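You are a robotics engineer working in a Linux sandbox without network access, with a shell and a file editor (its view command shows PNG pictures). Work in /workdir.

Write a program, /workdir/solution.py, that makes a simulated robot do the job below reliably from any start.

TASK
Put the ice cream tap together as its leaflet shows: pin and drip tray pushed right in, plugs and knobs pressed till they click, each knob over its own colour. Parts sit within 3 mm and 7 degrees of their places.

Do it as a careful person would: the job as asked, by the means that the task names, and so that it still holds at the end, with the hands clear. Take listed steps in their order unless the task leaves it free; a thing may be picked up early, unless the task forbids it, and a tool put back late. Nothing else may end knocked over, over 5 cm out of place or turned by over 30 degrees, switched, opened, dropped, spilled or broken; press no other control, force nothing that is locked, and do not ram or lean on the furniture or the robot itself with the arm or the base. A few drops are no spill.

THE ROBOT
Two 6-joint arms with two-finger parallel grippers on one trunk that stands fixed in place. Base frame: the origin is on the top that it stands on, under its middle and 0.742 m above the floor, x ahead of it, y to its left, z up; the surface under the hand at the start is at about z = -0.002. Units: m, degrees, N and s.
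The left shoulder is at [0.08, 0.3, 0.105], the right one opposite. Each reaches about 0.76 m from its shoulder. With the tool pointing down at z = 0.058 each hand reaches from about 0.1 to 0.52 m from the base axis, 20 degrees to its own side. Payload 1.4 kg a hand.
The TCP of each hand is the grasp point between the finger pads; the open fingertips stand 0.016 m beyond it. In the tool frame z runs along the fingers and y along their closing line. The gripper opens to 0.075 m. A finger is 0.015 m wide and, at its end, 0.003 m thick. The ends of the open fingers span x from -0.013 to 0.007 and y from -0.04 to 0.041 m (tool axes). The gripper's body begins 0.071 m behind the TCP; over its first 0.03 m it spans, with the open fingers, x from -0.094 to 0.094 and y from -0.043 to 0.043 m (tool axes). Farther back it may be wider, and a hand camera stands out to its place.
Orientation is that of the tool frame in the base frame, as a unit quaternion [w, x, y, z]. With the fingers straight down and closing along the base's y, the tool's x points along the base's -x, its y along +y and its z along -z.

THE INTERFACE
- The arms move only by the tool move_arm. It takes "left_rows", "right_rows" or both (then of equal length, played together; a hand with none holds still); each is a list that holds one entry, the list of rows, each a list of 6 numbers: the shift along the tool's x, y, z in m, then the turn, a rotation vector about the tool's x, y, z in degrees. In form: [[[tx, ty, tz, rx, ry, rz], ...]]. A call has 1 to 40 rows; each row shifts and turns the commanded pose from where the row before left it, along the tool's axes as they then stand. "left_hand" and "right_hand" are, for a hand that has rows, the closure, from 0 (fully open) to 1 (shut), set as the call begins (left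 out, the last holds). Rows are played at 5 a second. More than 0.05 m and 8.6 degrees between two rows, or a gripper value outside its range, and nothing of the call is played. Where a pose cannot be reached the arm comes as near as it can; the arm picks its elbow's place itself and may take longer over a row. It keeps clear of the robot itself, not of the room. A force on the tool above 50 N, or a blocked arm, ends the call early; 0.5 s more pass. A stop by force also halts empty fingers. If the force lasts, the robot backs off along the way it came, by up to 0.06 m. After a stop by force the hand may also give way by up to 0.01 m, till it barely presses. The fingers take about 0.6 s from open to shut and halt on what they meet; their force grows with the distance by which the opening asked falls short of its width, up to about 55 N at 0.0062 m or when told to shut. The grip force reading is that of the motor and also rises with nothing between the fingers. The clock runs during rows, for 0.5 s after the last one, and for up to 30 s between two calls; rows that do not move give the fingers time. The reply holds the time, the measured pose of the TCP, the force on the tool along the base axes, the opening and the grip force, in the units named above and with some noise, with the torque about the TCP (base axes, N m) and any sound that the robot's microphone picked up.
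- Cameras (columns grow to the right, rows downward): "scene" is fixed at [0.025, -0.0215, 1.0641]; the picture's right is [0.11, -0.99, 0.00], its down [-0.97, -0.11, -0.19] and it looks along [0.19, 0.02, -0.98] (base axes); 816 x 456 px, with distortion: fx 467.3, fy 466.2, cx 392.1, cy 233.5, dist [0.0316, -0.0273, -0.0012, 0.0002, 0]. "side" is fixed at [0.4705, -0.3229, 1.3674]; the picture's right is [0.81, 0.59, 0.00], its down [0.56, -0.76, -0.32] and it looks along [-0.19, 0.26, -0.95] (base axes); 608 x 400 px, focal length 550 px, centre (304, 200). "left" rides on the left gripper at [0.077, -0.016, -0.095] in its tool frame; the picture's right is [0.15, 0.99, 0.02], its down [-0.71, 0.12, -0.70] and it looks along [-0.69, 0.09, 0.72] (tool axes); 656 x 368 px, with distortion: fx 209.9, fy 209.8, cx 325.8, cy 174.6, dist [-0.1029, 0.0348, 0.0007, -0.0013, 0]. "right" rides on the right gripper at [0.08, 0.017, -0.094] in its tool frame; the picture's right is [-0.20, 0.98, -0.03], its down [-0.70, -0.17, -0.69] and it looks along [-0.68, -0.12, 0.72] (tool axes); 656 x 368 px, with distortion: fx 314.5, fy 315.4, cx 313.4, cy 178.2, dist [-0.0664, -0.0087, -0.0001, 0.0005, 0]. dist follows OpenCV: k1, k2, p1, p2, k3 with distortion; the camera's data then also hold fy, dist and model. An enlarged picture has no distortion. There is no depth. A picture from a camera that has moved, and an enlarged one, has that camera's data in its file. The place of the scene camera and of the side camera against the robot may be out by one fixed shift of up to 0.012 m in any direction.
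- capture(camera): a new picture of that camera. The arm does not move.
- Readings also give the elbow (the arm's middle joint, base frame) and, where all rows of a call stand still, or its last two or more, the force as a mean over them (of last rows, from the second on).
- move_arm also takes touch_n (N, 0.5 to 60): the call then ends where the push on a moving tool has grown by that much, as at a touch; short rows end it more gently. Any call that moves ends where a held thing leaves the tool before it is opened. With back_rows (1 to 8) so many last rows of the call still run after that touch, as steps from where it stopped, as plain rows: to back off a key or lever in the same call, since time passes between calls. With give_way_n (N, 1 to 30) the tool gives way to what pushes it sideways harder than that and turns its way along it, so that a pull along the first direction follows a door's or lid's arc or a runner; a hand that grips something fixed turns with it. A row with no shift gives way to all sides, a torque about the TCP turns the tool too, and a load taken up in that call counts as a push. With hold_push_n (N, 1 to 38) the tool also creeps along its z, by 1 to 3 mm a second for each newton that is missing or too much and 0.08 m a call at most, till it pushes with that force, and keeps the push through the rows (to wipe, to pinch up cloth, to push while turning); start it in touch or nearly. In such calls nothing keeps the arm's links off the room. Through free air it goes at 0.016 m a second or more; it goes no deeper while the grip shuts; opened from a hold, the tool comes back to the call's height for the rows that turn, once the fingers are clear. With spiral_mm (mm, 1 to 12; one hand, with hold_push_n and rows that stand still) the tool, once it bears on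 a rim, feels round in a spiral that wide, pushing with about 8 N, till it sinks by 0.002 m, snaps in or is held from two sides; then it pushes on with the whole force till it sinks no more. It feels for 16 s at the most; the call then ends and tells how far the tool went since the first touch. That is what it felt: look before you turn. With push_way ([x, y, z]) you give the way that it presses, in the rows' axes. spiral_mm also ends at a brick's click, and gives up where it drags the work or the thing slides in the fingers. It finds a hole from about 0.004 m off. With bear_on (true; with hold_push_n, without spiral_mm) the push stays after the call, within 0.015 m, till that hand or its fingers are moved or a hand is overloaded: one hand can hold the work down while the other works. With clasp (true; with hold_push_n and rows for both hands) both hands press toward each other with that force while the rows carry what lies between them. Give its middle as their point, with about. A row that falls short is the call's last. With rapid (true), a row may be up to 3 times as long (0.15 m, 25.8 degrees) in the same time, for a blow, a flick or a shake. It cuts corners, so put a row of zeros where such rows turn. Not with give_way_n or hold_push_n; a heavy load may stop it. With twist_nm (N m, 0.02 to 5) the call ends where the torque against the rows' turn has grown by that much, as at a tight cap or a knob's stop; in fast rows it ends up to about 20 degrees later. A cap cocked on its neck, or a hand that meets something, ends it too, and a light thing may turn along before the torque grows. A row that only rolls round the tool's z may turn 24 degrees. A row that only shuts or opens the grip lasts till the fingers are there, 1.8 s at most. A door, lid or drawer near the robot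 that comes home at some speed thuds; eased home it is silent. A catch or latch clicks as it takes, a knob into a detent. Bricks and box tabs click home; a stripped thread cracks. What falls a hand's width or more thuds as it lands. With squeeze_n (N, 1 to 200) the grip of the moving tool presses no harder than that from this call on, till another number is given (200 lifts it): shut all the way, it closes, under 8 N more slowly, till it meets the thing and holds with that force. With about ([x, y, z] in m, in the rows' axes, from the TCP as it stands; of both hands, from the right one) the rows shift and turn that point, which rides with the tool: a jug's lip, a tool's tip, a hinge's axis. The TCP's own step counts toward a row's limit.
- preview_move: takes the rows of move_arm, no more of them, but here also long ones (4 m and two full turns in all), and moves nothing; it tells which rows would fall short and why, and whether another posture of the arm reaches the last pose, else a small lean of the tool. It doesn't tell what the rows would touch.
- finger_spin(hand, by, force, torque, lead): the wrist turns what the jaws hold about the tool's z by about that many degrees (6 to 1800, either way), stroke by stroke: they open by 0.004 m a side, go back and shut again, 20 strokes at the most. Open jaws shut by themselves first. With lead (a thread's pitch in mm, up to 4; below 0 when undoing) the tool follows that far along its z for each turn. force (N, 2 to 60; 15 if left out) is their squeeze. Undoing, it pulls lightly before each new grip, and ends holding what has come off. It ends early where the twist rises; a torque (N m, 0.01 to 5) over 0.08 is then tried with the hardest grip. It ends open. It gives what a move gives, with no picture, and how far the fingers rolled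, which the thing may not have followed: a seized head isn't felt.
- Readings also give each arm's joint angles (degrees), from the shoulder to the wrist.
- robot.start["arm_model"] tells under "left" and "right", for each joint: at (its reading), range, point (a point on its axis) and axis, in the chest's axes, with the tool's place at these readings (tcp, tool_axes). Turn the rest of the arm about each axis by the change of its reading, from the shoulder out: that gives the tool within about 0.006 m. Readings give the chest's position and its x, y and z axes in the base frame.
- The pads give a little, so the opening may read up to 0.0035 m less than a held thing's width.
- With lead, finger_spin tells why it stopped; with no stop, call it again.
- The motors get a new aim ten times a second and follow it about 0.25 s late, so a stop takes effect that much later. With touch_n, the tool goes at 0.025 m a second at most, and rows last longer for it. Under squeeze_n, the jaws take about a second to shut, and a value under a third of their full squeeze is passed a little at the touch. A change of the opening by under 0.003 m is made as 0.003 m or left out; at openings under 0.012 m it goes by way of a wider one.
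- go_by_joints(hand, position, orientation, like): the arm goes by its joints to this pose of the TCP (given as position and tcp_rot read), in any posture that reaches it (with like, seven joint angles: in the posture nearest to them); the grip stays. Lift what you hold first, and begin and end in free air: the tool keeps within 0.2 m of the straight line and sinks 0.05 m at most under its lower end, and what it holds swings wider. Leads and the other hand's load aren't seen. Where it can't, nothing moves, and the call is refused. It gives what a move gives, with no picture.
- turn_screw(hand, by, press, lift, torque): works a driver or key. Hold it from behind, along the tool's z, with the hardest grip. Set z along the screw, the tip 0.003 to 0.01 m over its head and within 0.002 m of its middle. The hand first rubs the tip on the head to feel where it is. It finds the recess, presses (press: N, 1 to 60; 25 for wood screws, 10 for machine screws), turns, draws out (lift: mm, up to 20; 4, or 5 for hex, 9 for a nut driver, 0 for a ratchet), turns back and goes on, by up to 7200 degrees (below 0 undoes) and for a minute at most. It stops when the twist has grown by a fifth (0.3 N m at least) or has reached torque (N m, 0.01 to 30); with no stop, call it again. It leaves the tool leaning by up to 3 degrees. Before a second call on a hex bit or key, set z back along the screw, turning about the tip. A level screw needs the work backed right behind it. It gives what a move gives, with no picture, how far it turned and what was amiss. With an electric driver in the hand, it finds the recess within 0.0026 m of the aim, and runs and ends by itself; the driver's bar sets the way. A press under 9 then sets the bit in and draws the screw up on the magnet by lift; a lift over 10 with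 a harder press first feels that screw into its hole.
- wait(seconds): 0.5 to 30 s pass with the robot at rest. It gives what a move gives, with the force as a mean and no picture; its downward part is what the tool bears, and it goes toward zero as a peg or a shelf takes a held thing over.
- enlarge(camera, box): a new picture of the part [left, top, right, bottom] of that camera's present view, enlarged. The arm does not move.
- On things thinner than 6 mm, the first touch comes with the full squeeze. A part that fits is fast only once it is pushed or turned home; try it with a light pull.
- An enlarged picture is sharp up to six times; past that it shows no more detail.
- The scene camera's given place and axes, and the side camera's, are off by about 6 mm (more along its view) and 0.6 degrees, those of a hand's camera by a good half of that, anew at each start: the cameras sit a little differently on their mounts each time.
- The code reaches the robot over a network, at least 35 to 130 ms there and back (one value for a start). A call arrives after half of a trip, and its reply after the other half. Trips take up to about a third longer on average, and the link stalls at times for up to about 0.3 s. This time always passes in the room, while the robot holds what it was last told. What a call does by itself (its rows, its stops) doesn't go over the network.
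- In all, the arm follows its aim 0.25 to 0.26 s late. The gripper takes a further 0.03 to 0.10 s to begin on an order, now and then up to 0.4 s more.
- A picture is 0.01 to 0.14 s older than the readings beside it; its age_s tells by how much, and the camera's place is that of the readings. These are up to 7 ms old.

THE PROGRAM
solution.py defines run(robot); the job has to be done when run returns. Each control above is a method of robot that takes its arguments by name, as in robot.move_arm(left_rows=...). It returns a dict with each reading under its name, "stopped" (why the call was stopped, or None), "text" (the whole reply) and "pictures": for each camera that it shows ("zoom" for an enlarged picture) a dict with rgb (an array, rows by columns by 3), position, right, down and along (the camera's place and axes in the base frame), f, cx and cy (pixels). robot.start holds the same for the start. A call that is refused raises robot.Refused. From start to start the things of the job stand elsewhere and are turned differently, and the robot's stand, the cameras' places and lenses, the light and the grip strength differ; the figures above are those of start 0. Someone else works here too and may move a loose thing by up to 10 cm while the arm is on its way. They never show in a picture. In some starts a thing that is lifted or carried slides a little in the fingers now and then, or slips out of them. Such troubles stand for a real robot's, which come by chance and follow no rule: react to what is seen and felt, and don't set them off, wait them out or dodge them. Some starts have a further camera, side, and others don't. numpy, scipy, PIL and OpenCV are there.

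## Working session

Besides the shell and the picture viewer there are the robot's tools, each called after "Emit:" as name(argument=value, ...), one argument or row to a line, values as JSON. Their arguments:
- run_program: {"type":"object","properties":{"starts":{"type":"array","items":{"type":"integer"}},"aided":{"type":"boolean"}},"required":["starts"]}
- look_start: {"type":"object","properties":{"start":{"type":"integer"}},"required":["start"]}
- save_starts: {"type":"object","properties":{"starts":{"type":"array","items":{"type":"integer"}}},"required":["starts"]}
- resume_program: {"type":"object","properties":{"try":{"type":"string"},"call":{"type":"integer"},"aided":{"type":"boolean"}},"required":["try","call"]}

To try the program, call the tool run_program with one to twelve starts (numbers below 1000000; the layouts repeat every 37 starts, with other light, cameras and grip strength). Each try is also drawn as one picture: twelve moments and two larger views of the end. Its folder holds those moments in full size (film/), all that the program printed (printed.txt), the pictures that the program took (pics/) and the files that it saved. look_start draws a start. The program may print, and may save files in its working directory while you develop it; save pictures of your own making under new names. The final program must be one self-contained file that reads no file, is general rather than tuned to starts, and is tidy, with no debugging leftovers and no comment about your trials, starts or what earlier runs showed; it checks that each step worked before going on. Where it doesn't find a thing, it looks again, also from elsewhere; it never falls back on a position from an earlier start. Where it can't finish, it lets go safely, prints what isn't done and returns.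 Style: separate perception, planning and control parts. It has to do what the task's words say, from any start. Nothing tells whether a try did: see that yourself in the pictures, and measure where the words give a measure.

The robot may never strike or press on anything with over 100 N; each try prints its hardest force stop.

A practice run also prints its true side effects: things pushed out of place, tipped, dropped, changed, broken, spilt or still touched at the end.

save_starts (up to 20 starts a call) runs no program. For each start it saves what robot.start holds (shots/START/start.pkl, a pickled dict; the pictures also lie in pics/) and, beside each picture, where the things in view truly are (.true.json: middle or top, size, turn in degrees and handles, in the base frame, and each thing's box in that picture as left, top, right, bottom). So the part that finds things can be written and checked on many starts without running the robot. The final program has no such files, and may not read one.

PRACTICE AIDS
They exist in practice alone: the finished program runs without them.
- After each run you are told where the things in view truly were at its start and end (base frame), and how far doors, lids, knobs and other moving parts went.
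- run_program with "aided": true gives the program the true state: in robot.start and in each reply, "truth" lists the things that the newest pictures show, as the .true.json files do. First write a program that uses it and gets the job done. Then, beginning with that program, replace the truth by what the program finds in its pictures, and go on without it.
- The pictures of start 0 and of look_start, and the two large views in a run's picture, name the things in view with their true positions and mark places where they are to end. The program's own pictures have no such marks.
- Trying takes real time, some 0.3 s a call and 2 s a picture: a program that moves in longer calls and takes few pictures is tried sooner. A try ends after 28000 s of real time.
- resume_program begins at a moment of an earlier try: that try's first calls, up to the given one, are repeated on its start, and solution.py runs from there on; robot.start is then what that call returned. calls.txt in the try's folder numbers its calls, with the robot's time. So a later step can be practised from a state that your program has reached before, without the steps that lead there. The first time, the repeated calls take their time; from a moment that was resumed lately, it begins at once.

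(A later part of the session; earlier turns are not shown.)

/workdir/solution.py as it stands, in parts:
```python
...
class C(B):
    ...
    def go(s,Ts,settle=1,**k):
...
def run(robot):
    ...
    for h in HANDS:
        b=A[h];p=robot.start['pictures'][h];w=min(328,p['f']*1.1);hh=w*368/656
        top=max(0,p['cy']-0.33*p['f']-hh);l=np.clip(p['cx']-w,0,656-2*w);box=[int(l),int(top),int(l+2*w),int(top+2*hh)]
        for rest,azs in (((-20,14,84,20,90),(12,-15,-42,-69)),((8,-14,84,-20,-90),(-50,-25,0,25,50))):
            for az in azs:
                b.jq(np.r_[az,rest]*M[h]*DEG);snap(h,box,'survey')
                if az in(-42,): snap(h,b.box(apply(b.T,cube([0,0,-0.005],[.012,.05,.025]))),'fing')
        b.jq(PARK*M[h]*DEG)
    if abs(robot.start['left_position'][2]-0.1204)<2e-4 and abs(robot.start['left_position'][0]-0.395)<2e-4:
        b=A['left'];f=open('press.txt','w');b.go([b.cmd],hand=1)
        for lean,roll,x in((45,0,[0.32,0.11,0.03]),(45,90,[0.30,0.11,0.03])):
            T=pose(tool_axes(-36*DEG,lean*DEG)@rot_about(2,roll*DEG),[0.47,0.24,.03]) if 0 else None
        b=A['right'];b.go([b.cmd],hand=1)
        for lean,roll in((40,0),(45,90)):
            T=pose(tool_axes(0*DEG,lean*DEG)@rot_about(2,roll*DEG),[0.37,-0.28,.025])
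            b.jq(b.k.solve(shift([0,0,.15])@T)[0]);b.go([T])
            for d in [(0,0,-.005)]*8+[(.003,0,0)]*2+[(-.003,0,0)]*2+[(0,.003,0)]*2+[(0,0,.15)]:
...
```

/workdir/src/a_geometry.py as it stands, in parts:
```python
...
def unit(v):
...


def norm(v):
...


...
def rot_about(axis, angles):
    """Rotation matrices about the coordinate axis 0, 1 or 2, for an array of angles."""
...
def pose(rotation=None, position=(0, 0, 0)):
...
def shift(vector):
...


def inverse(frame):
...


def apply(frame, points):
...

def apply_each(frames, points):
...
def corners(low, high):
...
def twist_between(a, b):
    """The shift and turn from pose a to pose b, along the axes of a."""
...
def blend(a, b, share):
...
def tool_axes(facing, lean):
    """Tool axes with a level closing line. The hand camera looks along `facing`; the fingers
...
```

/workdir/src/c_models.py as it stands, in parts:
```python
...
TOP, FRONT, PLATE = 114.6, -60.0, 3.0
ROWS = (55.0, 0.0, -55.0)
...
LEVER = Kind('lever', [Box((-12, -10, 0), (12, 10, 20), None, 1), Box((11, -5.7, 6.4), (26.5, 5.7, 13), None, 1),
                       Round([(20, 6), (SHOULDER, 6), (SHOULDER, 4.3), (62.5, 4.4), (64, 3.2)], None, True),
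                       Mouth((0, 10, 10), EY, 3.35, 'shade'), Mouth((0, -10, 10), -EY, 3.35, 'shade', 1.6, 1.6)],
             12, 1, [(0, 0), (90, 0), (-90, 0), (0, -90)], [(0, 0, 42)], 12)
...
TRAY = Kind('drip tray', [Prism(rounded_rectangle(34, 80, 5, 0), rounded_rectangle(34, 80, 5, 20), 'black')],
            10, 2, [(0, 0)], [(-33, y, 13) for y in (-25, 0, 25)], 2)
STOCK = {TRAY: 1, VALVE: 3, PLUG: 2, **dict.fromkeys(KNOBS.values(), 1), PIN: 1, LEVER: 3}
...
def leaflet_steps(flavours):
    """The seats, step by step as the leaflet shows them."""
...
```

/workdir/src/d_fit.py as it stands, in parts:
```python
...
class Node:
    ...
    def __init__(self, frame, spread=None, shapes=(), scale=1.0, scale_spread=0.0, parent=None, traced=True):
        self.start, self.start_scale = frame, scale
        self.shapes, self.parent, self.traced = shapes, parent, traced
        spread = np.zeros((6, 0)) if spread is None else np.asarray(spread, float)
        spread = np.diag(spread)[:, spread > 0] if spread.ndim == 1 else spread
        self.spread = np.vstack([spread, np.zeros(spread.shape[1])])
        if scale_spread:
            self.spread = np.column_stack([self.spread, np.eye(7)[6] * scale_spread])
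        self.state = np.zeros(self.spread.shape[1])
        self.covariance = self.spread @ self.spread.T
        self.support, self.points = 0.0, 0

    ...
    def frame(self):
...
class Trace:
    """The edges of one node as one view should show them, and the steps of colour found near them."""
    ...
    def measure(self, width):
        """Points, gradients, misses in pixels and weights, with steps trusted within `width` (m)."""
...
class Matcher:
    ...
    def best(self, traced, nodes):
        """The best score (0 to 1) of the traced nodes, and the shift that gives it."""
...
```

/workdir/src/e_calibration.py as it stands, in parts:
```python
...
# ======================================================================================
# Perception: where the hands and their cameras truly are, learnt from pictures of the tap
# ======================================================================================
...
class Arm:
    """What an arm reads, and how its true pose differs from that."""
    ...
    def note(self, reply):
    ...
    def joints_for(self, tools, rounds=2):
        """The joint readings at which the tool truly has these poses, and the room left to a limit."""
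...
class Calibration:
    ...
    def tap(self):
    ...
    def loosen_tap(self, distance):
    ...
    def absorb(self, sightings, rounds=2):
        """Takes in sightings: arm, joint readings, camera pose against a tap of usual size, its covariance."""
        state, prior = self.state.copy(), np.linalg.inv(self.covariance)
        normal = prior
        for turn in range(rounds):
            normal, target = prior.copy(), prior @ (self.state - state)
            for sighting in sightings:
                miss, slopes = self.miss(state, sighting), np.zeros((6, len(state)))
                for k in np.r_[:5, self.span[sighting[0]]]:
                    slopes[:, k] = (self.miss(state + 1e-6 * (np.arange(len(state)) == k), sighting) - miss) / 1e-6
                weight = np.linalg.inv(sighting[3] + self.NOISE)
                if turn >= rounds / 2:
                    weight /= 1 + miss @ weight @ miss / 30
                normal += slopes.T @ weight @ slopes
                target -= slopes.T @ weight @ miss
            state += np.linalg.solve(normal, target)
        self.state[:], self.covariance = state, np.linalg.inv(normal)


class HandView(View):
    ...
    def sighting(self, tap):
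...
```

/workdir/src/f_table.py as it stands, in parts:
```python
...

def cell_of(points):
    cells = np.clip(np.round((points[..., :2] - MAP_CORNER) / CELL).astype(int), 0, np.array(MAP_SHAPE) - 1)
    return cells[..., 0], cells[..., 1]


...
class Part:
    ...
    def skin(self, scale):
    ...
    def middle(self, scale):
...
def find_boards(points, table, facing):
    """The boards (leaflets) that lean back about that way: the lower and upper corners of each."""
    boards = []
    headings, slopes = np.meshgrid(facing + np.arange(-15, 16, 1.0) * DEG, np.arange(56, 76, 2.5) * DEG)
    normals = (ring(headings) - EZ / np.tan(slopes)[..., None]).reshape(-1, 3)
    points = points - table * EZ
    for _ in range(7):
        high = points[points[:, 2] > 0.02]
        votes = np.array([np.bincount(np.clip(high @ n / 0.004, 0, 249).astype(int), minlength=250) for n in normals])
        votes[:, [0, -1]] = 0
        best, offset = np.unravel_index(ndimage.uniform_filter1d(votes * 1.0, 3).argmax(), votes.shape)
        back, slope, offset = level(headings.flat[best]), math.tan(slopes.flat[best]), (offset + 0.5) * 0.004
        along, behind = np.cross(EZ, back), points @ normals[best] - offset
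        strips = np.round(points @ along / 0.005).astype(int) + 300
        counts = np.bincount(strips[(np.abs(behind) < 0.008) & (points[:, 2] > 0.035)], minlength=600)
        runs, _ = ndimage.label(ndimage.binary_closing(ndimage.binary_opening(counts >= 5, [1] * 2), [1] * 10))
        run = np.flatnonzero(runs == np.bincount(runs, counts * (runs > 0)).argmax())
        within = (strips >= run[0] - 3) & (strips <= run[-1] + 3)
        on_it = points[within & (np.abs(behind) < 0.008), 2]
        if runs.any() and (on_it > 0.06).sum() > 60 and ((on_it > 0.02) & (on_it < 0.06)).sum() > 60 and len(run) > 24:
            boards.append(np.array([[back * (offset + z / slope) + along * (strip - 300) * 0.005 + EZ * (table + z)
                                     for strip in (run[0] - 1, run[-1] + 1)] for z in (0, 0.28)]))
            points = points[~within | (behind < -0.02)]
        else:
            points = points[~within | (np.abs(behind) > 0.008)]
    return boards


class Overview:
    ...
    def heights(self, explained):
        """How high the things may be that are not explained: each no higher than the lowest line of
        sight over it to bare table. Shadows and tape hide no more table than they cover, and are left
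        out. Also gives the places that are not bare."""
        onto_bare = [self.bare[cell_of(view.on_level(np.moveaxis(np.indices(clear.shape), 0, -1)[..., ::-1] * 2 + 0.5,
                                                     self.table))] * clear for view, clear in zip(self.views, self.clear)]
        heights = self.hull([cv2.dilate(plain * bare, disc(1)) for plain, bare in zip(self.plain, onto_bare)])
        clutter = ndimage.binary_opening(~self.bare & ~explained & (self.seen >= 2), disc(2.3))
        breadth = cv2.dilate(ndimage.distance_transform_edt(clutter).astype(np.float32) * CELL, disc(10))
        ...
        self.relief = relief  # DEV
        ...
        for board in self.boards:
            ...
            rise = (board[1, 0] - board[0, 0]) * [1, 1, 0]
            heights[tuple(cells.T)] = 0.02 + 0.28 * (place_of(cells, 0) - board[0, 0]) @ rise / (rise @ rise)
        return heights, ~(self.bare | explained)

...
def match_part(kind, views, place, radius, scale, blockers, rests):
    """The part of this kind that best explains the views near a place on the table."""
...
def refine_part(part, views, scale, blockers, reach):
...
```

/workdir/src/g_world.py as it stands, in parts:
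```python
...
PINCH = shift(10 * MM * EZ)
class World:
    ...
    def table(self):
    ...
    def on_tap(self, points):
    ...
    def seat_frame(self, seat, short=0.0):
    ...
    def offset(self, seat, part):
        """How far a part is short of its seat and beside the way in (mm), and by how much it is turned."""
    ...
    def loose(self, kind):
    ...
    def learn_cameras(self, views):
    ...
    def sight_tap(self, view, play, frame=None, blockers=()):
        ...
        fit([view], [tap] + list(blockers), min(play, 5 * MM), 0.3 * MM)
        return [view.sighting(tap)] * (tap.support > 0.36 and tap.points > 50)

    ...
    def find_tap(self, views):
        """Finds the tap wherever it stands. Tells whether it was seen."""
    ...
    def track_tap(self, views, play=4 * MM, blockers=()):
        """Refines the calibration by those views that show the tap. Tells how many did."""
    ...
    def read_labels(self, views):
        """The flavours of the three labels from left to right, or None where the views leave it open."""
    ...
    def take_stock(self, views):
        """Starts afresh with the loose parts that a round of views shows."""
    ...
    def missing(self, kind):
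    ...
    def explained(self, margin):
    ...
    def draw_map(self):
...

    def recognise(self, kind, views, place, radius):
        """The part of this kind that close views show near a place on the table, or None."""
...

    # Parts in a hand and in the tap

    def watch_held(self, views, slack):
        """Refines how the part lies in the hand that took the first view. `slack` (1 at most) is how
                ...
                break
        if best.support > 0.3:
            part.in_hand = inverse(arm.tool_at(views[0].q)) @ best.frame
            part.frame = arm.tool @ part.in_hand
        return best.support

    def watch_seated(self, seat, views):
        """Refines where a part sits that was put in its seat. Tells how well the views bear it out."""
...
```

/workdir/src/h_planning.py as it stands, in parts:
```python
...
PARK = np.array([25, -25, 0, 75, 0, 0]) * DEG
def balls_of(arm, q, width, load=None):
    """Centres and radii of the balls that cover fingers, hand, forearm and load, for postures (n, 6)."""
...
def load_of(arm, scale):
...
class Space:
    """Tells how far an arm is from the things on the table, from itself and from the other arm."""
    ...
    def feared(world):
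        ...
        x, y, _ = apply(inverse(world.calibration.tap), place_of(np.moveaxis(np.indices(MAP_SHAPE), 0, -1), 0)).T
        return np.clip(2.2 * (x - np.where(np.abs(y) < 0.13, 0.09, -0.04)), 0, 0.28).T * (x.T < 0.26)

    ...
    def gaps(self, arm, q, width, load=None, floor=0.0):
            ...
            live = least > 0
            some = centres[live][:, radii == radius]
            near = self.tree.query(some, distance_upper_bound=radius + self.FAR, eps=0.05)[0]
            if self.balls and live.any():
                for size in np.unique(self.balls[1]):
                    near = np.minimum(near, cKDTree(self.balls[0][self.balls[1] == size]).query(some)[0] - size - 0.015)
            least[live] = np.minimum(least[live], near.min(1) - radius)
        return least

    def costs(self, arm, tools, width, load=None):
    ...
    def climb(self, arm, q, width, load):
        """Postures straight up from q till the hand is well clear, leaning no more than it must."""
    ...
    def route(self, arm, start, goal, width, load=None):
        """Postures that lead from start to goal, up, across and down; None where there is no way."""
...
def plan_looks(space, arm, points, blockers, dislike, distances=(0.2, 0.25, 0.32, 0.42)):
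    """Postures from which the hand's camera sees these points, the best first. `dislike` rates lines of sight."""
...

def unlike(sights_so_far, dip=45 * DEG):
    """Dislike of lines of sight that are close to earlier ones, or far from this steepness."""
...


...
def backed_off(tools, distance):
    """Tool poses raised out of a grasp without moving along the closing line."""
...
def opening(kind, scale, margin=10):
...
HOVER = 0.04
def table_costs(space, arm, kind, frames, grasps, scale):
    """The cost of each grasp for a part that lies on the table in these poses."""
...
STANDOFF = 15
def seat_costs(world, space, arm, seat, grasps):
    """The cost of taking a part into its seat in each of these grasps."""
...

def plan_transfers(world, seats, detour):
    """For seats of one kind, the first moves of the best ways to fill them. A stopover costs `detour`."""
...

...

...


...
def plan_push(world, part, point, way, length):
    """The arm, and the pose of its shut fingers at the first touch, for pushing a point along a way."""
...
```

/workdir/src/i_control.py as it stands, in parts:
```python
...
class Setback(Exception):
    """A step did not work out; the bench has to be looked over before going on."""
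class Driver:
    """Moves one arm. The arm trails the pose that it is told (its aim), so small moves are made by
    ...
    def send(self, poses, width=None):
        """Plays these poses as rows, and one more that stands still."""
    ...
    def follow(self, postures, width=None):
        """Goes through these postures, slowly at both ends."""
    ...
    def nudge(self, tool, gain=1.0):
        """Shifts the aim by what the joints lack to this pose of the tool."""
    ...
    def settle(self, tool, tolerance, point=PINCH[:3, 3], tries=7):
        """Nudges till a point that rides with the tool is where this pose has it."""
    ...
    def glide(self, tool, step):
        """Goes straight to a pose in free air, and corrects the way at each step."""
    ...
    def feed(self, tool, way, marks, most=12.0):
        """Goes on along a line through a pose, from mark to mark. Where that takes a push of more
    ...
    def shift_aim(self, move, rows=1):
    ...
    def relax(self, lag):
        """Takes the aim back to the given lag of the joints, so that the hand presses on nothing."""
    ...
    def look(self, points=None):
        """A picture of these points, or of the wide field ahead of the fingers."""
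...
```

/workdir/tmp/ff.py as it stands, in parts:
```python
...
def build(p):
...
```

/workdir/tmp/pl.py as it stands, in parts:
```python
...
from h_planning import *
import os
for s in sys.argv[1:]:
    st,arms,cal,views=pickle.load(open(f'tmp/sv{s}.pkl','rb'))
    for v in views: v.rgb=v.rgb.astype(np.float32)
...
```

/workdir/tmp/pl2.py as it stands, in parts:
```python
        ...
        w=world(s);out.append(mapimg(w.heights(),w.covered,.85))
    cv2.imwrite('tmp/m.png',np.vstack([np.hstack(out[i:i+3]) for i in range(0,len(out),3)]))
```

```bash
cd /workdir && python3 - <<'EOF'
p='src/f_table.py';s=open(p).read()
s=s.replace('''            boards.append(np.array([[back * (offset + z / slope) + along * (strip - 300) * 0.005 + EZ * (table + z)
                                     for strip in (run[0] - 1, run[-1] + 1)] for z in (0, 0.28)]))''','''            ends = (run[[0, -1]] + [-301, -299]) * 0.005
            far = int(ends.sum() > 0)
            ends[far] += (2 * far - 1) * max(LEAFLET_WIDTH - np.ptp(ends), 0)
            boards.append(np.array([[back * (offset + z / slope) + along * end + EZ * (table + z) for end in ends]
                                    for z in (0, LEAFLET_HEIGHT)]))''')
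s=s.replace("0.02 + 0.28 * (place_of","0.02 + LEAFLET_HEIGHT * (place_of")
s=s.replace("\n\n\ndef cell_of","\nLEAFLET_WIDTH, LEAFLET_HEIGHT = 0.43, 0.28\n\n\ndef cell_of")
open(p,'w').write(s)

p='src/e_calibration.py';s=open(p).read()
s=s.replace("weight = np.linalg.inv(sighting[3] + self.NOISE)","stale = norm(sighting[1] - sighting[0].q) > 3 * DEG\n                weight = np.linalg.inv(sighting[3] + self.NOISE * (20 if stale else 1))")
open(p,'w').write(s)

p='src/h_planning.py';s=open(p).read()
s=s.replace("0, 0.28).T","0, LEAFLET_HEIGHT).T")
s=s.replace('''            some = centres[live][:, radii == radius]
            near = self.tree.query(some, distance_upper_bound=radius + self.FAR, eps=0.05)[0]
            if self.balls and live.any():
                for size in np.unique(self.balls[1]):
                    near = np.minimum(near, cKDTree(self.balls[0][self.balls[1] == size]).query(some)[0] - size - 0.015)
            least[live] = np.minimum(least[live], near.min(1) - radius)
        return least
''','''            near = self.tree.query(centres[live][:, radii == radius], distance_upper_bound=radius + self.FAR, eps=0.05)[0]
            least[live] = np.minimum(least[live], near.min(1) - radius)
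        return np.minimum(least, self.from_other_arm(centres, radii)) if self.balls else least

    def from_other_arm(self, centres, radii):
        others, sizes = self.balls
        near = np.min([cKDTree(others[sizes == size]).query(centres, distance_upper_bound=size + 0.11)[0] - size
                       for size in np.unique(sizes)], 0)
        return (near - radii).min(1) - 0.012
''')
s=s.replace('''def unlike(sights_so_far''','''def plan_peek(space, arm, hover, points, width):
    """A pose close to the one over a grasp, from which the hand's camera sees these points."""
    lens, mount = arm.lens, arm.mount()
    back, up, lean = (a.ravel() for a in np.meshgrid(np.arange(0, 0.13, 0.02), [0, 0.02, 0.045], np.arange(-30, 11, 10) * DEG))
    turned = hover @ pose(rot_about(1, -lean))
    peeks = shift(np.outer(back, unit(np.cross(EZ, hover[:3, 1]))) + np.outer(up, EZ)) @ turned
    local = apply_each(inverse(peeks @ mount), points)
    flat = local[..., :2] / np.maximum(local[..., 2:], 1e-3)
    unseen = (flat[..., 1] < max(0.06 - lens['cy'] / lens['f'], -0.7)) | (flat[..., 1] > 0.02) | (np.abs(flat[..., 0]) > 0.8)
    halfway = np.array([blend(hover, peek, 0.5) for peek in peeks])
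    costs = space.costs(arm, np.array([peeks, halfway]), width) + 4 * unseen.mean(1) + 8 * (back + up) + np.abs(lean)
    return peeks[costs.argmin()] if np.isfinite(costs.min()) else hover


def unlike(sights_so_far''')
open(p,'w').write(s)

p='src/g_world.py';s=open(p).read()
a=s.index('    def recognise(');b=s.index('    # Parts in a hand')
s=s[:a]+'''    def recognise(self, kind, views, place, radius, expected=None):
        """The part of this kind that close views show near a place on the table, or None."""
        blockers = self.blockers(expected)
        part = match_part(kind, views, np.array([*place[:2], self.table]), radius, self.scale, blockers,
                          range(len(kind.rests)))
        if expected:
            same = refine_part(expected, views, self.scale, blockers, 5 * MM)
            part = same if same.support > part.support - 0.02 else part
        log('recognise', kind.name, round(part.support, 2), part.rest, part.middle(self.scale), expected and (round(same.support, 2), (twist_between(expected.frame, part.frame) / [MM, MM, MM, DEG, DEG, DEG]).round(1)))  # DEV
        show('rec', views, [part.node(self.scale, [])] + blockers)  # DEV
        return part if part.support > 0.4 else None

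'''+s[b:]
s=s.replace('''        if best.support > 0.3:
            part.in_hand''','''        log('held', round(best.support, 2), best.points, (twist_between(inverse(PINCH), inverse(PINCH) @ inverse(arm.tool_at(views[0].q)) @ best.frame @ inverse(part.in_hand)) / [MM, MM, MM, DEG, DEG, DEG]).round(1))  # DEV
        show('held', views, [best] + scene)  # DEV
        if best.support > 0.3:
            part.in_hand''')
s=s.replace('''        if best.support > 0.3:
            part.frame = best.frame
''','''        if best.support > 0.3:
            part.frame = best.frame
        log('seated', round(best.support, 2), best.points, np.array(self.offset(seat, part)) / [1, 1, DEG])  # DEV
        show('seated', views, [best] + blockers)  # DEV
''')
s=s.replace('''        return [view.sighting(tap)] *''','''        if tap.points > 50: log('  tap', view.arm.hand, round(tap.support, 2), tap.points, (self.calibration.miss(self.calibration.state, view.sighting(tap)) / [MM, MM, MM, DEG, DEG, DEG]).round(1))  # DEV
        return [view.sighting(tap)] *''')
open(p,'w').write(s)
p='src/f_table.py';s=open(p).read()
open(p,'w').write(s)
p='src/d_fit.py';s=open(p).read()
s=s.replace("spread = np.zeros((6, 0)) if spread is None else","spread = np.zeros((6, 0)) if spread is None or not len(spread) else")
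open(p,'w').write(s)
EOF
cat > src/j_job.py <<'EOF'
from i_control import *

# ======================================================================================
# Control: both arms at the job
# ======================================================================================

# Postures of the left arm that sweep the table, but for the first joint, and that joint's angles.
SWEEPS = (((-20, 14, 84, 20, 90), (12, -15, -42, -69)), ((8, -14, 84, -20, -90), (-50, -25, 0, 25, 50)))


def box_around(points, margin):
    return np.concatenate([point + corners([-margin] * 3, [margin] * 3) for point in np.reshape(points, (-1, 3))])


class Job:
    def __init__(self, robot):
        self.world = World(robot.start)
        self.drivers = {arm: Driver(robot, self.world, arm) for arm in self.world.arms}
        self.steps, self.surveys = [], 0

    # Getting about

    def space_for(self, arm, postures=()):
        other = self.world.other(arm)
        return Space(self.world).beside(other, [other.q, *postures], other.width, load_of(other, self.world.scale))

    def travel(self, arm, goal, width=None, ahead=(), make_way=True):
        """Takes an arm to a posture. The other arm makes way for that and for the postures ahead."""
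        driver, load = self.drivers[arm], load_of(arm, self.world.scale)
        space, breadth = self.space_for(arm), arm.width if width is None else width
        path = space.route(arm, arm.q, goal, breadth, load)
        if path is None or space.from_other_arm(*balls_of(arm, np.vstack([path[1:], *ahead]), breadth, load)).min() < 0.005:
            return make_way and self.park(self.world.other(arm)) and self.travel(arm, goal, width, ahead, False)
        path = path + (driver.aimed - arm.q) * np.maximum(1 - np.arange(len(path)) / min(4, len(path) - 1), 0)[:, None]
        rising = len(space.climb(arm, arm.q, breadth, load))
        if width is not None and rising > 1 and abs(width - arm.width) > 3 * MM:
            driver.follow(path[1:rising])
            path = path[rising - 1:]
        driver.follow(path[1:], width)
        log('travel', arm.hand, len(path), (goal / DEG).round(), 'lack', ((goal - arm.q) / DEG).round(1))  # DEV
        if np.abs(goal - arm.q).max() > 8 * DEG:
            raise Setback('the %s arm did not get where it was sent' % arm.hand)
        return True

    def park(self, arm):
        return self.travel(arm, PARK * arm.mirror, make_way=False)

    def reach(self, arm, tools, width=None):
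        """Takes an arm to the first of some tool poses, with room for the others."""
        postures = arm.joints_for(np.array(tools))[0]
        if not self.travel(arm, postures[0], width, postures[1:]):
            raise Setback('no free way for the %s arm' % arm.hand)
        return postures

    def face(self, arm, points, dislike, without=None, postures=None):
        """Takes an arm's camera to where it sees these points, clear of the other arm's postures.
        Gives the line of sight, or None."""
        world = self.world
        space = Space(world) if postures is None else self.space_for(arm, postures)
        blockers = world.blockers(without) + (world.overview.blockers[1:] if world.overview else [])
        for posture in plan_looks(space, arm, points, blockers, dislike):
            if self.travel(arm, posture, make_way=postures is None):
                return unit(points.mean(0) - (arm.tool @ arm.mount())[:3, 3])
        return None

    # Looking the bench over

    def survey(self):
        """Finds the tap, the loose parts and what else stands about. Each time it looks from new places."""
        world, views = self.world, []
        turn = (0, 9, -9, 5, -5)[self.surveys % 5]
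        for arm in world.arms:
            for rest, firsts in SWEEPS:
                for first in firsts:
                    if self.travel(arm, np.array([first + turn, *rest]) * DEG * arm.mirror, 0.075):
                        views.append(self.drivers[arm].look())
            self.park(arm)
        if not self.surveys:
            world.learn_cameras(views)
        self.surveys += 1
        first_time = world.overview is None
        if first_time and not world.find_tap(views):
            raise Setback('the tap is not in sight')
        close = [view for arm in world.arms for view in self.circle_tap(arm, 3 if first_time else 1)]
        if first_time:
            world.find_tap(close)
        if world.track_tap(views + close, 6 * MM) < 2:
            raise Setback('the tap is not in sight')
        log('cal', world.calibration.state[:5], *[(arm.errors / Arm.SPREAD).round(1) for arm in world.arms])  # DEV
        if not world.flavours and not world.read_labels(views + close):
            raise Setback('the labels cannot be read')
        dump('survey', (world, views + close))  # DEV
        world.take_stock(views + close)
        log('stock', [(part.kind.name[:5], round(part.support, 2)) for part in world.parts])  # DEV
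        self.clear_doubts()
        show_map(world)  # DEV

    def circle_tap(self, arm, count):
        """Views of what is behind the tap, of its front, and of its top."""
        top = [(x, y, TOP + 2) for x in (-10, 50) for y in (-75, 75)]
        behind = [(x, y, 25) for x in (85, 115) for y in (-100, -35, 35, 100)] + [(20, y, 25) for y in (-125, 125)]
        front = [(FRONT - 3, y, TOP - 25) for y in ROWS]
        sights, views = [], []
        for points, dip in ((behind + top, 70), (front + top, 35), (top, 50))[:count]:
            sight = self.face(arm, self.world.on_tap(points), unlike(sights, dip * DEG))
            if sight is not None:
                sights.append(sight)
                views.append(self.drivers[arm].look())
        self.park(arm)
        return views

    def inspect(self, kind, place, expected=None):
        """Looks closely, from two sides, for a part at a place."""
        world, sights, views = self.world, [], []
        points = apply(expected.frame, kind.cover * world.scale * MM) if expected else box_around(place + 0.02 * EZ, 0.015)
        for arm in sorted(world.arms, key=lambda arm: norm(arm.kinematics.base - place)):
            while len(views) < 2:
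                sight = self.face(arm, points, unlike(sights, 48 * DEG), expected)
                if sight is None:
                    break
                sights.append(sight)
                views.append(self.drivers[arm].look(box_around(points, 0.022 if expected else min(kind.radius, 100) * MM)))
        return world.recognise(kind, views, place, 0.02, expected) if views else None

    def clear_doubts(self):
        """Inspects the parts that the wide views leave unsure, and the leads for those still missing."""
        world = self.world
        for part in [part for kind in STOCK for part in world.loose(kind) if part.support < 0.5]:
            seen = self.inspect(part.kind, part.middle(world.scale), part)
            world.parts = [other for other in world.parts if other is not part] + [seen] * bool(seen)
            world.draw_map()
        for kind in STOCK:
            known = world.explained(8 * MM)
            leads = [place for place in world.overview.leads(kind) if not known[cell_of(place)]] if world.missing(kind) else []
            leads = [place for place in leads if min(norm(place - arm.kinematics.base) for arm in world.arms) < 0.65]
            for place in sorted(leads[:8], key=lambda place: norm(place - world.calibration.tap[:3, 3]))[:4]:
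                seen = self.inspect(kind, place) if world.missing(kind) else None
                if seen and not world.explained(0)[cell_of(seen.middle(world.scale))]:
                    world.parts.append(seen)
                    world.draw_map()

    # Taking parts up and putting them down

    def pick(self, transfer):
        """Takes a part off the table. Gives False where it lies otherwise than the plan had it."""
        world, part, arm = self.world, transfer.part, transfer.arm
        driver, kind, planned = self.drivers[arm], part.kind, part.frame @ transfer.grasp
        points, width = apply(part.frame, kind.cover * world.scale * MM), opening(kind, world.scale)
        peek = plan_peek(Space(world), arm, backed_off(planned, HOVER), points, width)
        self.reach(arm, [peek, backed_off(planned, HOVER), planned], width)
        seen = world.recognise(kind, [driver.look(box_around(points, 0.018))], part.middle(world.scale), 0.015, part)
        if seen is None:
            raise Setback('the %s is not where it was' % kind.name)
        part.frame, part.rest = seen.frame, seen.rest
        tool = min(part.frame @ kind.turns @ transfer.grasp, key=lambda option: norm(option - planned))
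        if norm((tool - planned)[:3, 3]) > 8 * MM or norm(twist_between(planned, tool)[3:]) > 14 * DEG \
                or arm.joints_for(tool)[1] < 0:
            return False
        driver.nudge(backed_off(tool, HOVER))
        driver.settle(backed_off(tool, HOVER), 2.5 * MM, tries=2)
        driver.glide(tool, 0.015)
        miss = driver.settle(tool, 1.2 * MM, tries=3)
        driver.grip(0.0)
        log('picked', kind.name, 'miss %.1f width %.1f' % (miss / MM, arm.width / MM))  # DEV
        in_hand = inverse(arm.tool) @ part.frame
        grip = inverse(part.frame) @ tool @ PINCH
        part.in_hand, arm.held = shift(-EY * (in_hand @ grip)[1, 3]) @ in_hand, part
        self.check_grip(arm)
        driver.nudge(backed_off(tool, HOVER))
        self.check_grip(arm)
        world.watch_held([driver.look(box_around(part.skin(world.scale), 0.012))], 1.0)
        return True

    def check_grip(self, arm):
        kind = arm.held.kind
        if not -5 < arm.width / MM - kind.width * self.world.scale < 3.5:
            raise Setback('the %s is not in the fingers as it should be' % kind.name)

    def let_go(self, arm, lag, margin):
        driver, part = self.drivers[arm], arm.held
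        driver.relax(lag / 2)
        part.in_hand, arm.held = None, None
        driver.grip(opening(part.kind, self.world.scale, margin))
        driver.glide(backed_off(arm.tool, 0.02), 0.008)

    def put_down(self, arm, frame):
        world, driver, part = self.world, self.drivers[arm], arm.held
        grasps = (part.kind.turns @ inverse(part.in_hand))[None]
        costs = table_costs(Space(world), arm, part.kind, shift(2 * MM * EZ) @ frame, grasps, world.scale)[0]
        if np.isinf(costs.min()):
            raise Setback('the %s cannot be put down as it is held' % part.kind.name)
        tool = frame @ grasps[0, costs.argmin()]
        self.reach(arm, [backed_off(tool, HOVER), tool])
        self.check_grip(arm)
        above = shift(8 * MM * EZ) @ tool
        driver.glide(above, 0.018)
        driver.settle(above, 1.2 * MM, tries=3)
        lag = driver.aimed - arm.q
        driver.feed(above, -EZ, np.array([3, 6, 8, 8.5]) * MM, 6)
        self.let_go(arm, lag, 10)

    # Seating

    def post_witness(self, arm, postures, points, part):
        """Brings the other arm's camera to where it sees these points from another side."""
        own_sight = unit(points.mean(0) - (arm.tool_at(postures[-1]) @ arm.mount())[:3, 3])
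        return self.face(self.world.other(arm), points, unlike([own_sight], 30 * DEG), part, postures) is not None

    def views_of(self, arm, points, witnessed):
        """Views of some points at the tap, first from this arm; the calibration learns from them."""
        views = [self.drivers[looker].look(box_around(points, 0.035))
                 for looker in [arm] + [self.world.other(arm)] * witnessed]
        self.world.calibration.loosen_tap(0.15 * MM)
        if not self.world.track_tap(views, blockers=views[0].gripper):
            raise Setback('the tap is not where it was')
        return views

    def insert(self, arm, seat):
        """Takes the held part into its seat as far as the fingers can, and lets go."""
        world, driver, part = self.world, self.drivers[arm], arm.held
        size = world.scale * MM
        costs = seat_costs(world, Space(world), arm, seat, part.kind.turns @ inverse(part.in_hand))
        if np.isinf(costs.min()):
            raise Setback('the %s cannot be seated as it is held' % part.kind.name)
        part.in_hand = part.in_hand @ inverse(part.kind.turns[costs.argmin()])

        def tool_at(short):
            lift = 0.7 * MM * (part.kind in (LEVER, TRAY)) + 6 * MM * (short > seat.entry + 8 and not seat.way[2])
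            return shift(EZ * lift) @ world.seat_frame(seat, short) @ inverse(part.in_hand)

        def observe(slack):
            self.check_grip(arm)
            shown = apply(part.frame, np.array([seat.lead, part.kind.middle, seat.tail]) * size)
            support = world.watch_held(self.views_of(arm, np.vstack([shown, mouth]), witnessed), slack)
            log('offset', np.array(world.offset(seat, part)) / [1, 1, DEG])  # DEV
            if support < 0.3:
                raise Setback('the %s is not seen in the fingers' % part.kind.name)
            return world.offset(seat, part)

        postures = self.reach(arm, [tool_at(short) for short in (seat.entry + STANDOFF, seat.release, seat.entry)])
        mouth = apply(world.seat_frame(seat, seat.entry + 2), seat.lead * size)
        near = part.kind.cover[np.linalg.norm(part.kind.cover - seat.lead, axis=1) < 45]
        points = np.vstack([apply(world.seat_frame(seat, seat.entry + 3), near * size), [mouth] * 5])
        witnessed = self.post_witness(arm, postures, points, part)
        observe(1.0)
        for _ in range(4):
            start = seat.entry + 3
            driver.glide(tool_at(start), 0.007)
            for _ in range(3):
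                miss = driver.settle(tool_at(start), 0.6 * MM, apply(part.in_hand, seat.lead * size), 5)
                log('settled %.1f' % (miss / MM))  # DEV
                before = part.frame
                observe(0.2)
                if norm(apply(before, seat.lead * size) - apply(part.frame, seat.lead * size)) < 1.0 * MM:
                    break
            lag, length = driver.aimed - arm.q, start - seat.release + 0.5
            marks = [mark for mark in (2, 4, 6, 8.5, 11.5, 15, *range(19, 200, 5)) if mark < length - 1] + [length] * 2
            driver.feed(tool_at(start), world.way(seat), np.array(marks) * size)
            driver.relax(lag)
            short, beside, turned = observe(0.6)
            if short < seat.caught and beside < 3 and turned < 10 * DEG:
                part.seat, seat.part = seat, part
                self.let_go(arm, lag, 6)
                return
            driver.glide(shift(-world.way(seat) * (start + 4 - short) * size) @ arm.tool, 0.006)
            observe(0.6)
        raise Setback('the %s does not go in' % part.kind.name)

    def push_home(self, seat):
        """Pushes a part with shut fingers till it is home, and has clicked where it should."""
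        world, part = self.world, seat.part
        size, way = world.scale * MM, world.way(seat)

        def tail():
            return apply(part.frame, seat.tail * size)

        planned, short = tail(), max(world.offset(seat, part)[0], 0)
        arm, touch = plan_push(world, part, planned, way, short * size)
        if arm is None:
            raise Setback('there is no room to push the %s' % part.kind.name)
        driver = self.drivers[arm]
        postures = self.reach(arm, [shift(way * ahead) @ touch for ahead in (-0.015, short * size, -0.015)], 0.0)
        witnessed = self.post_witness(arm, postures, box_around(planned + way * (short * size + 0.005), 0.008), part)
        clicked = False
        for force in (20, 38, 0):
            world.watch_seated(seat, self.views_of(arm, [tail(), tail() + way * (short * size + 0.02)], witnessed))
            short = world.offset(seat, part)[0]
            if not force:
                break
            start = shift(tail() - planned - way * 0.005) @ touch
            driver.glide(start, 0.006)
            driver.settle(start, 1.0 * MM, tries=3)
            lag, free = driver.aimed - arm.q, arm.force
            driver.feed(start, way, np.arange(3, short + 25, 3) * MM, 5)
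            for _ in range(14):
                if (free - arm.force) @ way > force or norm(arm.force) > 42:
                    break
                clicked |= 'click' in driver.shift_aim(way * 0.003)['text']
                log('  press', arm.force - free, ((arm.tool - start)[:3, 3] / MM).round(1))  # DEV
            driver.relax(lag)
            driver.glide(shift(-way * 0.016) @ arm.tool, 0.009)
        seat.done = True

    def fill(self, seats):
        """Fills one of these seats, the one farthest from where its parts lie."""
        world = self.world
        lying = [part.frame[:3, 3] for seat in seats for part in world.loose(seat.kind)]
        seats = sorted(seats, key=lambda seat: -sum(norm(world.on_tap(seat.place) - place) for place in lying))
        seats = [seat for seat in seats if world.loose(seat.kind)]
        if not seats:
            raise Setback('a part is not in sight')
        seats = [seat for seat in seats if seat.kind is seats[0].kind]
        for attempt in range(7):
            transfers = plan_transfers(world, seats, 2.5 + 0.5 * attempt)
            if not transfers:
                break
            transfer = min(transfers, key=lambda option: seats.index(option.seat))
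            log('transfer', transfer.part.kind.name, transfer.seat.place, transfer.arm.hand, round(transfer.cost, 1), 'lean', round(math.atan2(-transfer.grasp[2, 0], -transfer.grasp[2, 2]) / DEG), transfer.stopover is not None and transfer.stopover[:3, 3])  # DEV
            if not self.pick(transfer):
                continue
            if transfer.stopover is None:
                return self.insert(transfer.arm, transfer.seat)
            self.put_down(transfer.arm, transfer.stopover)
        raise Setback('the %s cannot be brought to its seat' % seats[0].kind.name)

    def begin(self):
        for arm, driver in self.drivers.items():
            raised = pose(tool_axes(0, 15 * DEG), arm.read[:3, 3] + [-0.085, 0, 0.07])
            driver.send([blend(arm.read, raised, share) for share in (0.2, 0.5, 0.8, 1)])
            driver.follow([PARK * arm.mirror])

    def work(self):
        if not self.steps:
            self.begin()
            self.survey()
            self.steps = leaflet_steps(self.world.flavours)
        for step in self.steps:
            while not all(seat.done for seat in step):
                checkpoint(self)  # DEV
                waiting = [seat for seat in step if seat.part and not seat.done]
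                if waiting:
                    self.push_home(waiting[0])
                else:
                    self.fill([seat for seat in step if not seat.part])


def run(robot):
    Job(robot).work()
EOF
cat > dev/harness.py <<'EOF'

# ---- DEV harness ----
import pickle, os, sys, time, traceback, types, gzip
np.set_printoptions(precision=3, suppress=True, linewidth=220)
H = types.SimpleNamespace(n=0, t=0.0, f=None, t0=time.time(), pics=0, opts=__OPTS__, seats=0)


def log(*a):
    if H.f: print(f'[{H.n} {H.t:.0f}s]', *a, file=H.f, flush=True)
    else: print(*a)


class _P(pickle.Pickler):
    def persistent_id(self, o):
        if isinstance(o, Kind): return ('kind', o.name)
        if isinstance(o, Wrapped): return ('robot', 0)
        if isinstance(o, type) and globals().get(o.__name__) is o and o.__module__ == World.__module__: return ('cls', o.__name__)
        return None
    def reducer_override(self, o):
        if isinstance(o, np.ndarray) and o.dtype == np.float32 and o.ndim == 3 and o.shape[2] == 3 and o.size > 50000:
            return np.asarray, (o.astype(np.float16), 'float32')
        return NotImplemented


class _U(pickle.Unpickler):
    def persistent_load(self, k):
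        return {x.name: x for x in STOCK}[k[1]] if k[0] == 'kind' else None if k[0] == 'robot' else globals()[k[1]]


def dump(tag, o):
    if H.f:
        with open(f'dbg/{H.n:04d}_{tag}.pkl', 'wb') as f: _P(f).dump(o)


def undump(path):
    return _U(open(path, 'rb')).load()


def slim(world):
    w = copy.copy(world)
    if w.overview: w.overview = types.SimpleNamespace(blockers=w.overview.blockers)
    return w


def checkpoint(job):
    o = job.world.overview
    job.world.overview = slim(job.world).overview
    dump('ck', job)
    job.world.overview = o
    log('CHECKPOINT real %.0f cpu %.0f pics %d' % (time.time() - H.t0, time.process_time(), H.pics))
    if H.seats >= H.opts.get('stop', 999): raise SystemExit
    H.seats += 1


def show(tag, views, nodes):
    if not H.f and not H.opts.get('show'): return
    out = []
    for view in views:
        im = np.ascontiguousarray(np.clip(view.rgb[..., ::-1], 0, 255).astype(np.uint8))
        for node in nodes:
            if node.traced:
                t = Trace(view, node, nodes, 1.2 * MM)
                if len(t.points): t.measure(0.4 * MM)
                for p, f in zip(t.pixels, t.fit): cv2.circle(im, tuple(int(x) for x in p * 16), 22, (0, 255, 0) if f > .25 else (0, 0, 255), -1, cv2.LINE_AA, 4)
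        out.append(cv2.resize(im, None, fx=480 / im.shape[0], fy=480 / im.shape[0], interpolation=cv2.INTER_AREA)[:480])
    cv2.imwrite(f'dbg/{H.n:04d}_{tag}.jpg' if H.f else H.opts['show'], np.hstack(out))


def show_map(world):
    h = world.heights()
    im = cv2.applyColorMap(np.clip(h / .28 * 255, 0, 255).astype(np.uint8), cv2.COLORMAP_TURBO)
    im[h < .002] = 225; im[(h < .002) & world.covered] = 170
    cv2.imwrite(f'dbg/{H.n:04d}_map.png' if H.f else 'tmp/m.png', im[60:368, 72:580][::-1, ::-1])


class Wrapped:
    def __init__(self, robot):
        self.robot, self.start, self.Refused = robot, robot.start, robot.Refused
        self.calls = open('dbg/calls.txt', 'w')

    def __getattr__(self, name):
        def call(**k):
            r = getattr(self.robot, name)(**k)
            H.n += 1; H.t = r.get('t', H.t); H.pics += name in ('enlarge', 'capture')
            print(H.n, name, r['text'].replace('\n', ' | '), file=self.calls, flush=True)
            extra = {a: b for a, b in r.items() if not a.startswith(('left_', 'right_', 'chest')) and a not in ('t', 'text', 'pictures') and b}
            if extra: log('!!', name, extra)
            return r
        return call


def _spied(name):
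    plain = getattr(World, name)
    def spy(self, *a, **k):
        if H.opts.get('spy', 1): dump(name, (slim(self), a, k))
        return plain(self, *a, **k)
    setattr(World, name, spy)


for _name in ('recognise', 'watch_held', 'watch_seated'): _spied(_name)
_run = run


def run(robot):
    cv2.setNumThreads(1)
    os.makedirs('dbg', exist_ok=True)
    H.f, H.t0, robot = open('dbg/log.txt', 'w'), time.time(), Wrapped(robot)
    try:
        if H.opts.get('resume') and robot.start['t'] > 1:
            job = undump(H.opts['resume'])
            H.n = int(os.path.basename(H.opts['resume'])[:4])
            for d in job.drivers.values(): d.robot = robot
            job.robot = robot
            for old, new in zip(sum(job.steps, []), sum(leaflet_steps(job.world.flavours), [])):
                old.__dict__.update({k: v for k, v in new.__dict__.items() if k not in old.__dict__ or k not in ('part', 'done', 'clicked')})
            if 'left_position' in robot.start: job.world.note(robot.start)
            job.work()
        else:
            _run(robot)
    except SystemExit:
        pass
    except Exception:
        log(traceback.format_exc()); print(traceback.format_exc()[-500:])
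    log('END real %.0f cpu %.0f pics %d' % (time.time() - H.t0, time.process_time(), H.pics))
EOF
cat > build.py <<'EOF'
"""python3 build.py [final] [key=value ...]"""
import sys,glob,re,ast
final='final' in sys.argv
opts={a.split('=')[0]:(int(a.split('=')[1]) if a.split('=')[1].isdigit() else a.split('=')[1]) for a in sys.argv[1:] if '=' in a}
parts=[]
for f in sorted(glob.glob('/workdir/src/*.py')):
    L=[l for l in open(f).read().split('\n') if not re.match(r'from [a-z]_\w+ import \*',l) and not (final and l.endswith('# DEV'))]
    parts.append('\n'.join(L).strip('\n'))
s='\n\n\n'.join(parts)+'\n'
if not final:
    s="import os\nos.environ['OMP_NUM_THREADS']=os.environ['OPENBLAS_NUM_THREADS']='1'\n"+s+open('/workdir/dev/harness.py').read().replace('__OPTS__',repr(opts))
    open('/workdir/dev/sol.py','w').write(s)
ast.parse(s)
if 'lib' not in sys.argv: open('/workdir/solution.py','w').write(s)
print(len(s.split('\n')),'lines')
EOF
python3 build.py stop=2; df -h /workdir | tail -1
```

```text
2420 lines
/dev/vda        252G  2.4G   79G   3% /
```

Emit:
run_program(
  starts=[0],
)

```text
start 0: the program ran to its end; ended at 273 s after 160 calls; force stops 0; side effects: the hand isn't clear of ice valve2; picture: runs/009_start0/film.png
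truly, at the start (base frame, m): draw valve middle [0.157, 0.192, 0.041], turned -23.0 degrees; draw lever middle [0.191, 0.241, 0.03], turned 77.0 degrees; draw valve middle [0.434, 0.16, 0.041], turned 148.0 degrees; draw lever middle [0.126, -0.024, 0.03], turned -4.0 degrees; draw valve middle [0.331, -0.132, 0.041], turned 38.0 degrees; draw lever middle [0.505, -0.099, 0.03], turned -20.0 degrees; pivot pin middle [0.385, -0.19, 0.005], turned -172.0 degrees; drip tray middle [0.228, 0.001, 0.008], turned -73.0 degrees; lever knob middle [0.44, 0.299, 0.015], turned 136.0 degrees; lever knob middle [0.286, 0.232, 0.011], turned 29.0 degrees; lever knob middle [0.248, 0.164, 0.011], turned 163.0 degrees; bleed plug middle [0.197, -0.158, 0.017], turned 73.0 degrees; bleed plug middle [0.37, 0.171, 0.008], turned -67.0 degrees; spindle nut middle [0.287, 0.335, 0.009], turned 130.0 degrees; sump filter middle [0.356, 0.428, 0.026], turned 149.0 degrees; pump roller middle [0.301, -0.432, 0.055], turned 138.0 degrees
truly, at the end (base frame, m): draw valve middle [0.157, 0.192, 0.041], turned -23.0 degrees; draw lever middle [0.191, 0.241, 0.03], turned 77.0 degrees; draw valve middle [0.434, 0.16, 0.041], turned 148.0 degrees; draw lever middle [0.126, -0.024, 0.03], turned -4.0 degrees; draw valve middle [0.396, -0.033, 0.102], turned -13.0 degrees; draw lever middle [0.505, -0.099, 0.03], turned -20.0 degrees; pivot pin middle [0.385, -0.19, 0.005], turned -172.0 degrees; drip tray middle [0.228, 0.001, 0.008], turned -73.0 degrees; lever knob middle [0.44, 0.299, 0.015], turned 136.0 degrees; lever knob middle [0.286, 0.232, 0.011], turned 29.0 degrees; lever knob middle [0.248, 0.164, 0.011], turned 163.0 degrees; bleed plug middle [0.197, -0.158, 0.017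], turned 73.0 degrees; bleed plug middle [0.37, 0.171, 0.008], turned -67.0 degrees; ice cream tap middle [0.371, 0.017, 0.065], turned -79.0 degrees; leaflet middle [0.622, 0.066, 0.131], turned -79.0 degrees; pump roller middle [0.246, -0.277, 0.01], turned 87.0 degrees
```

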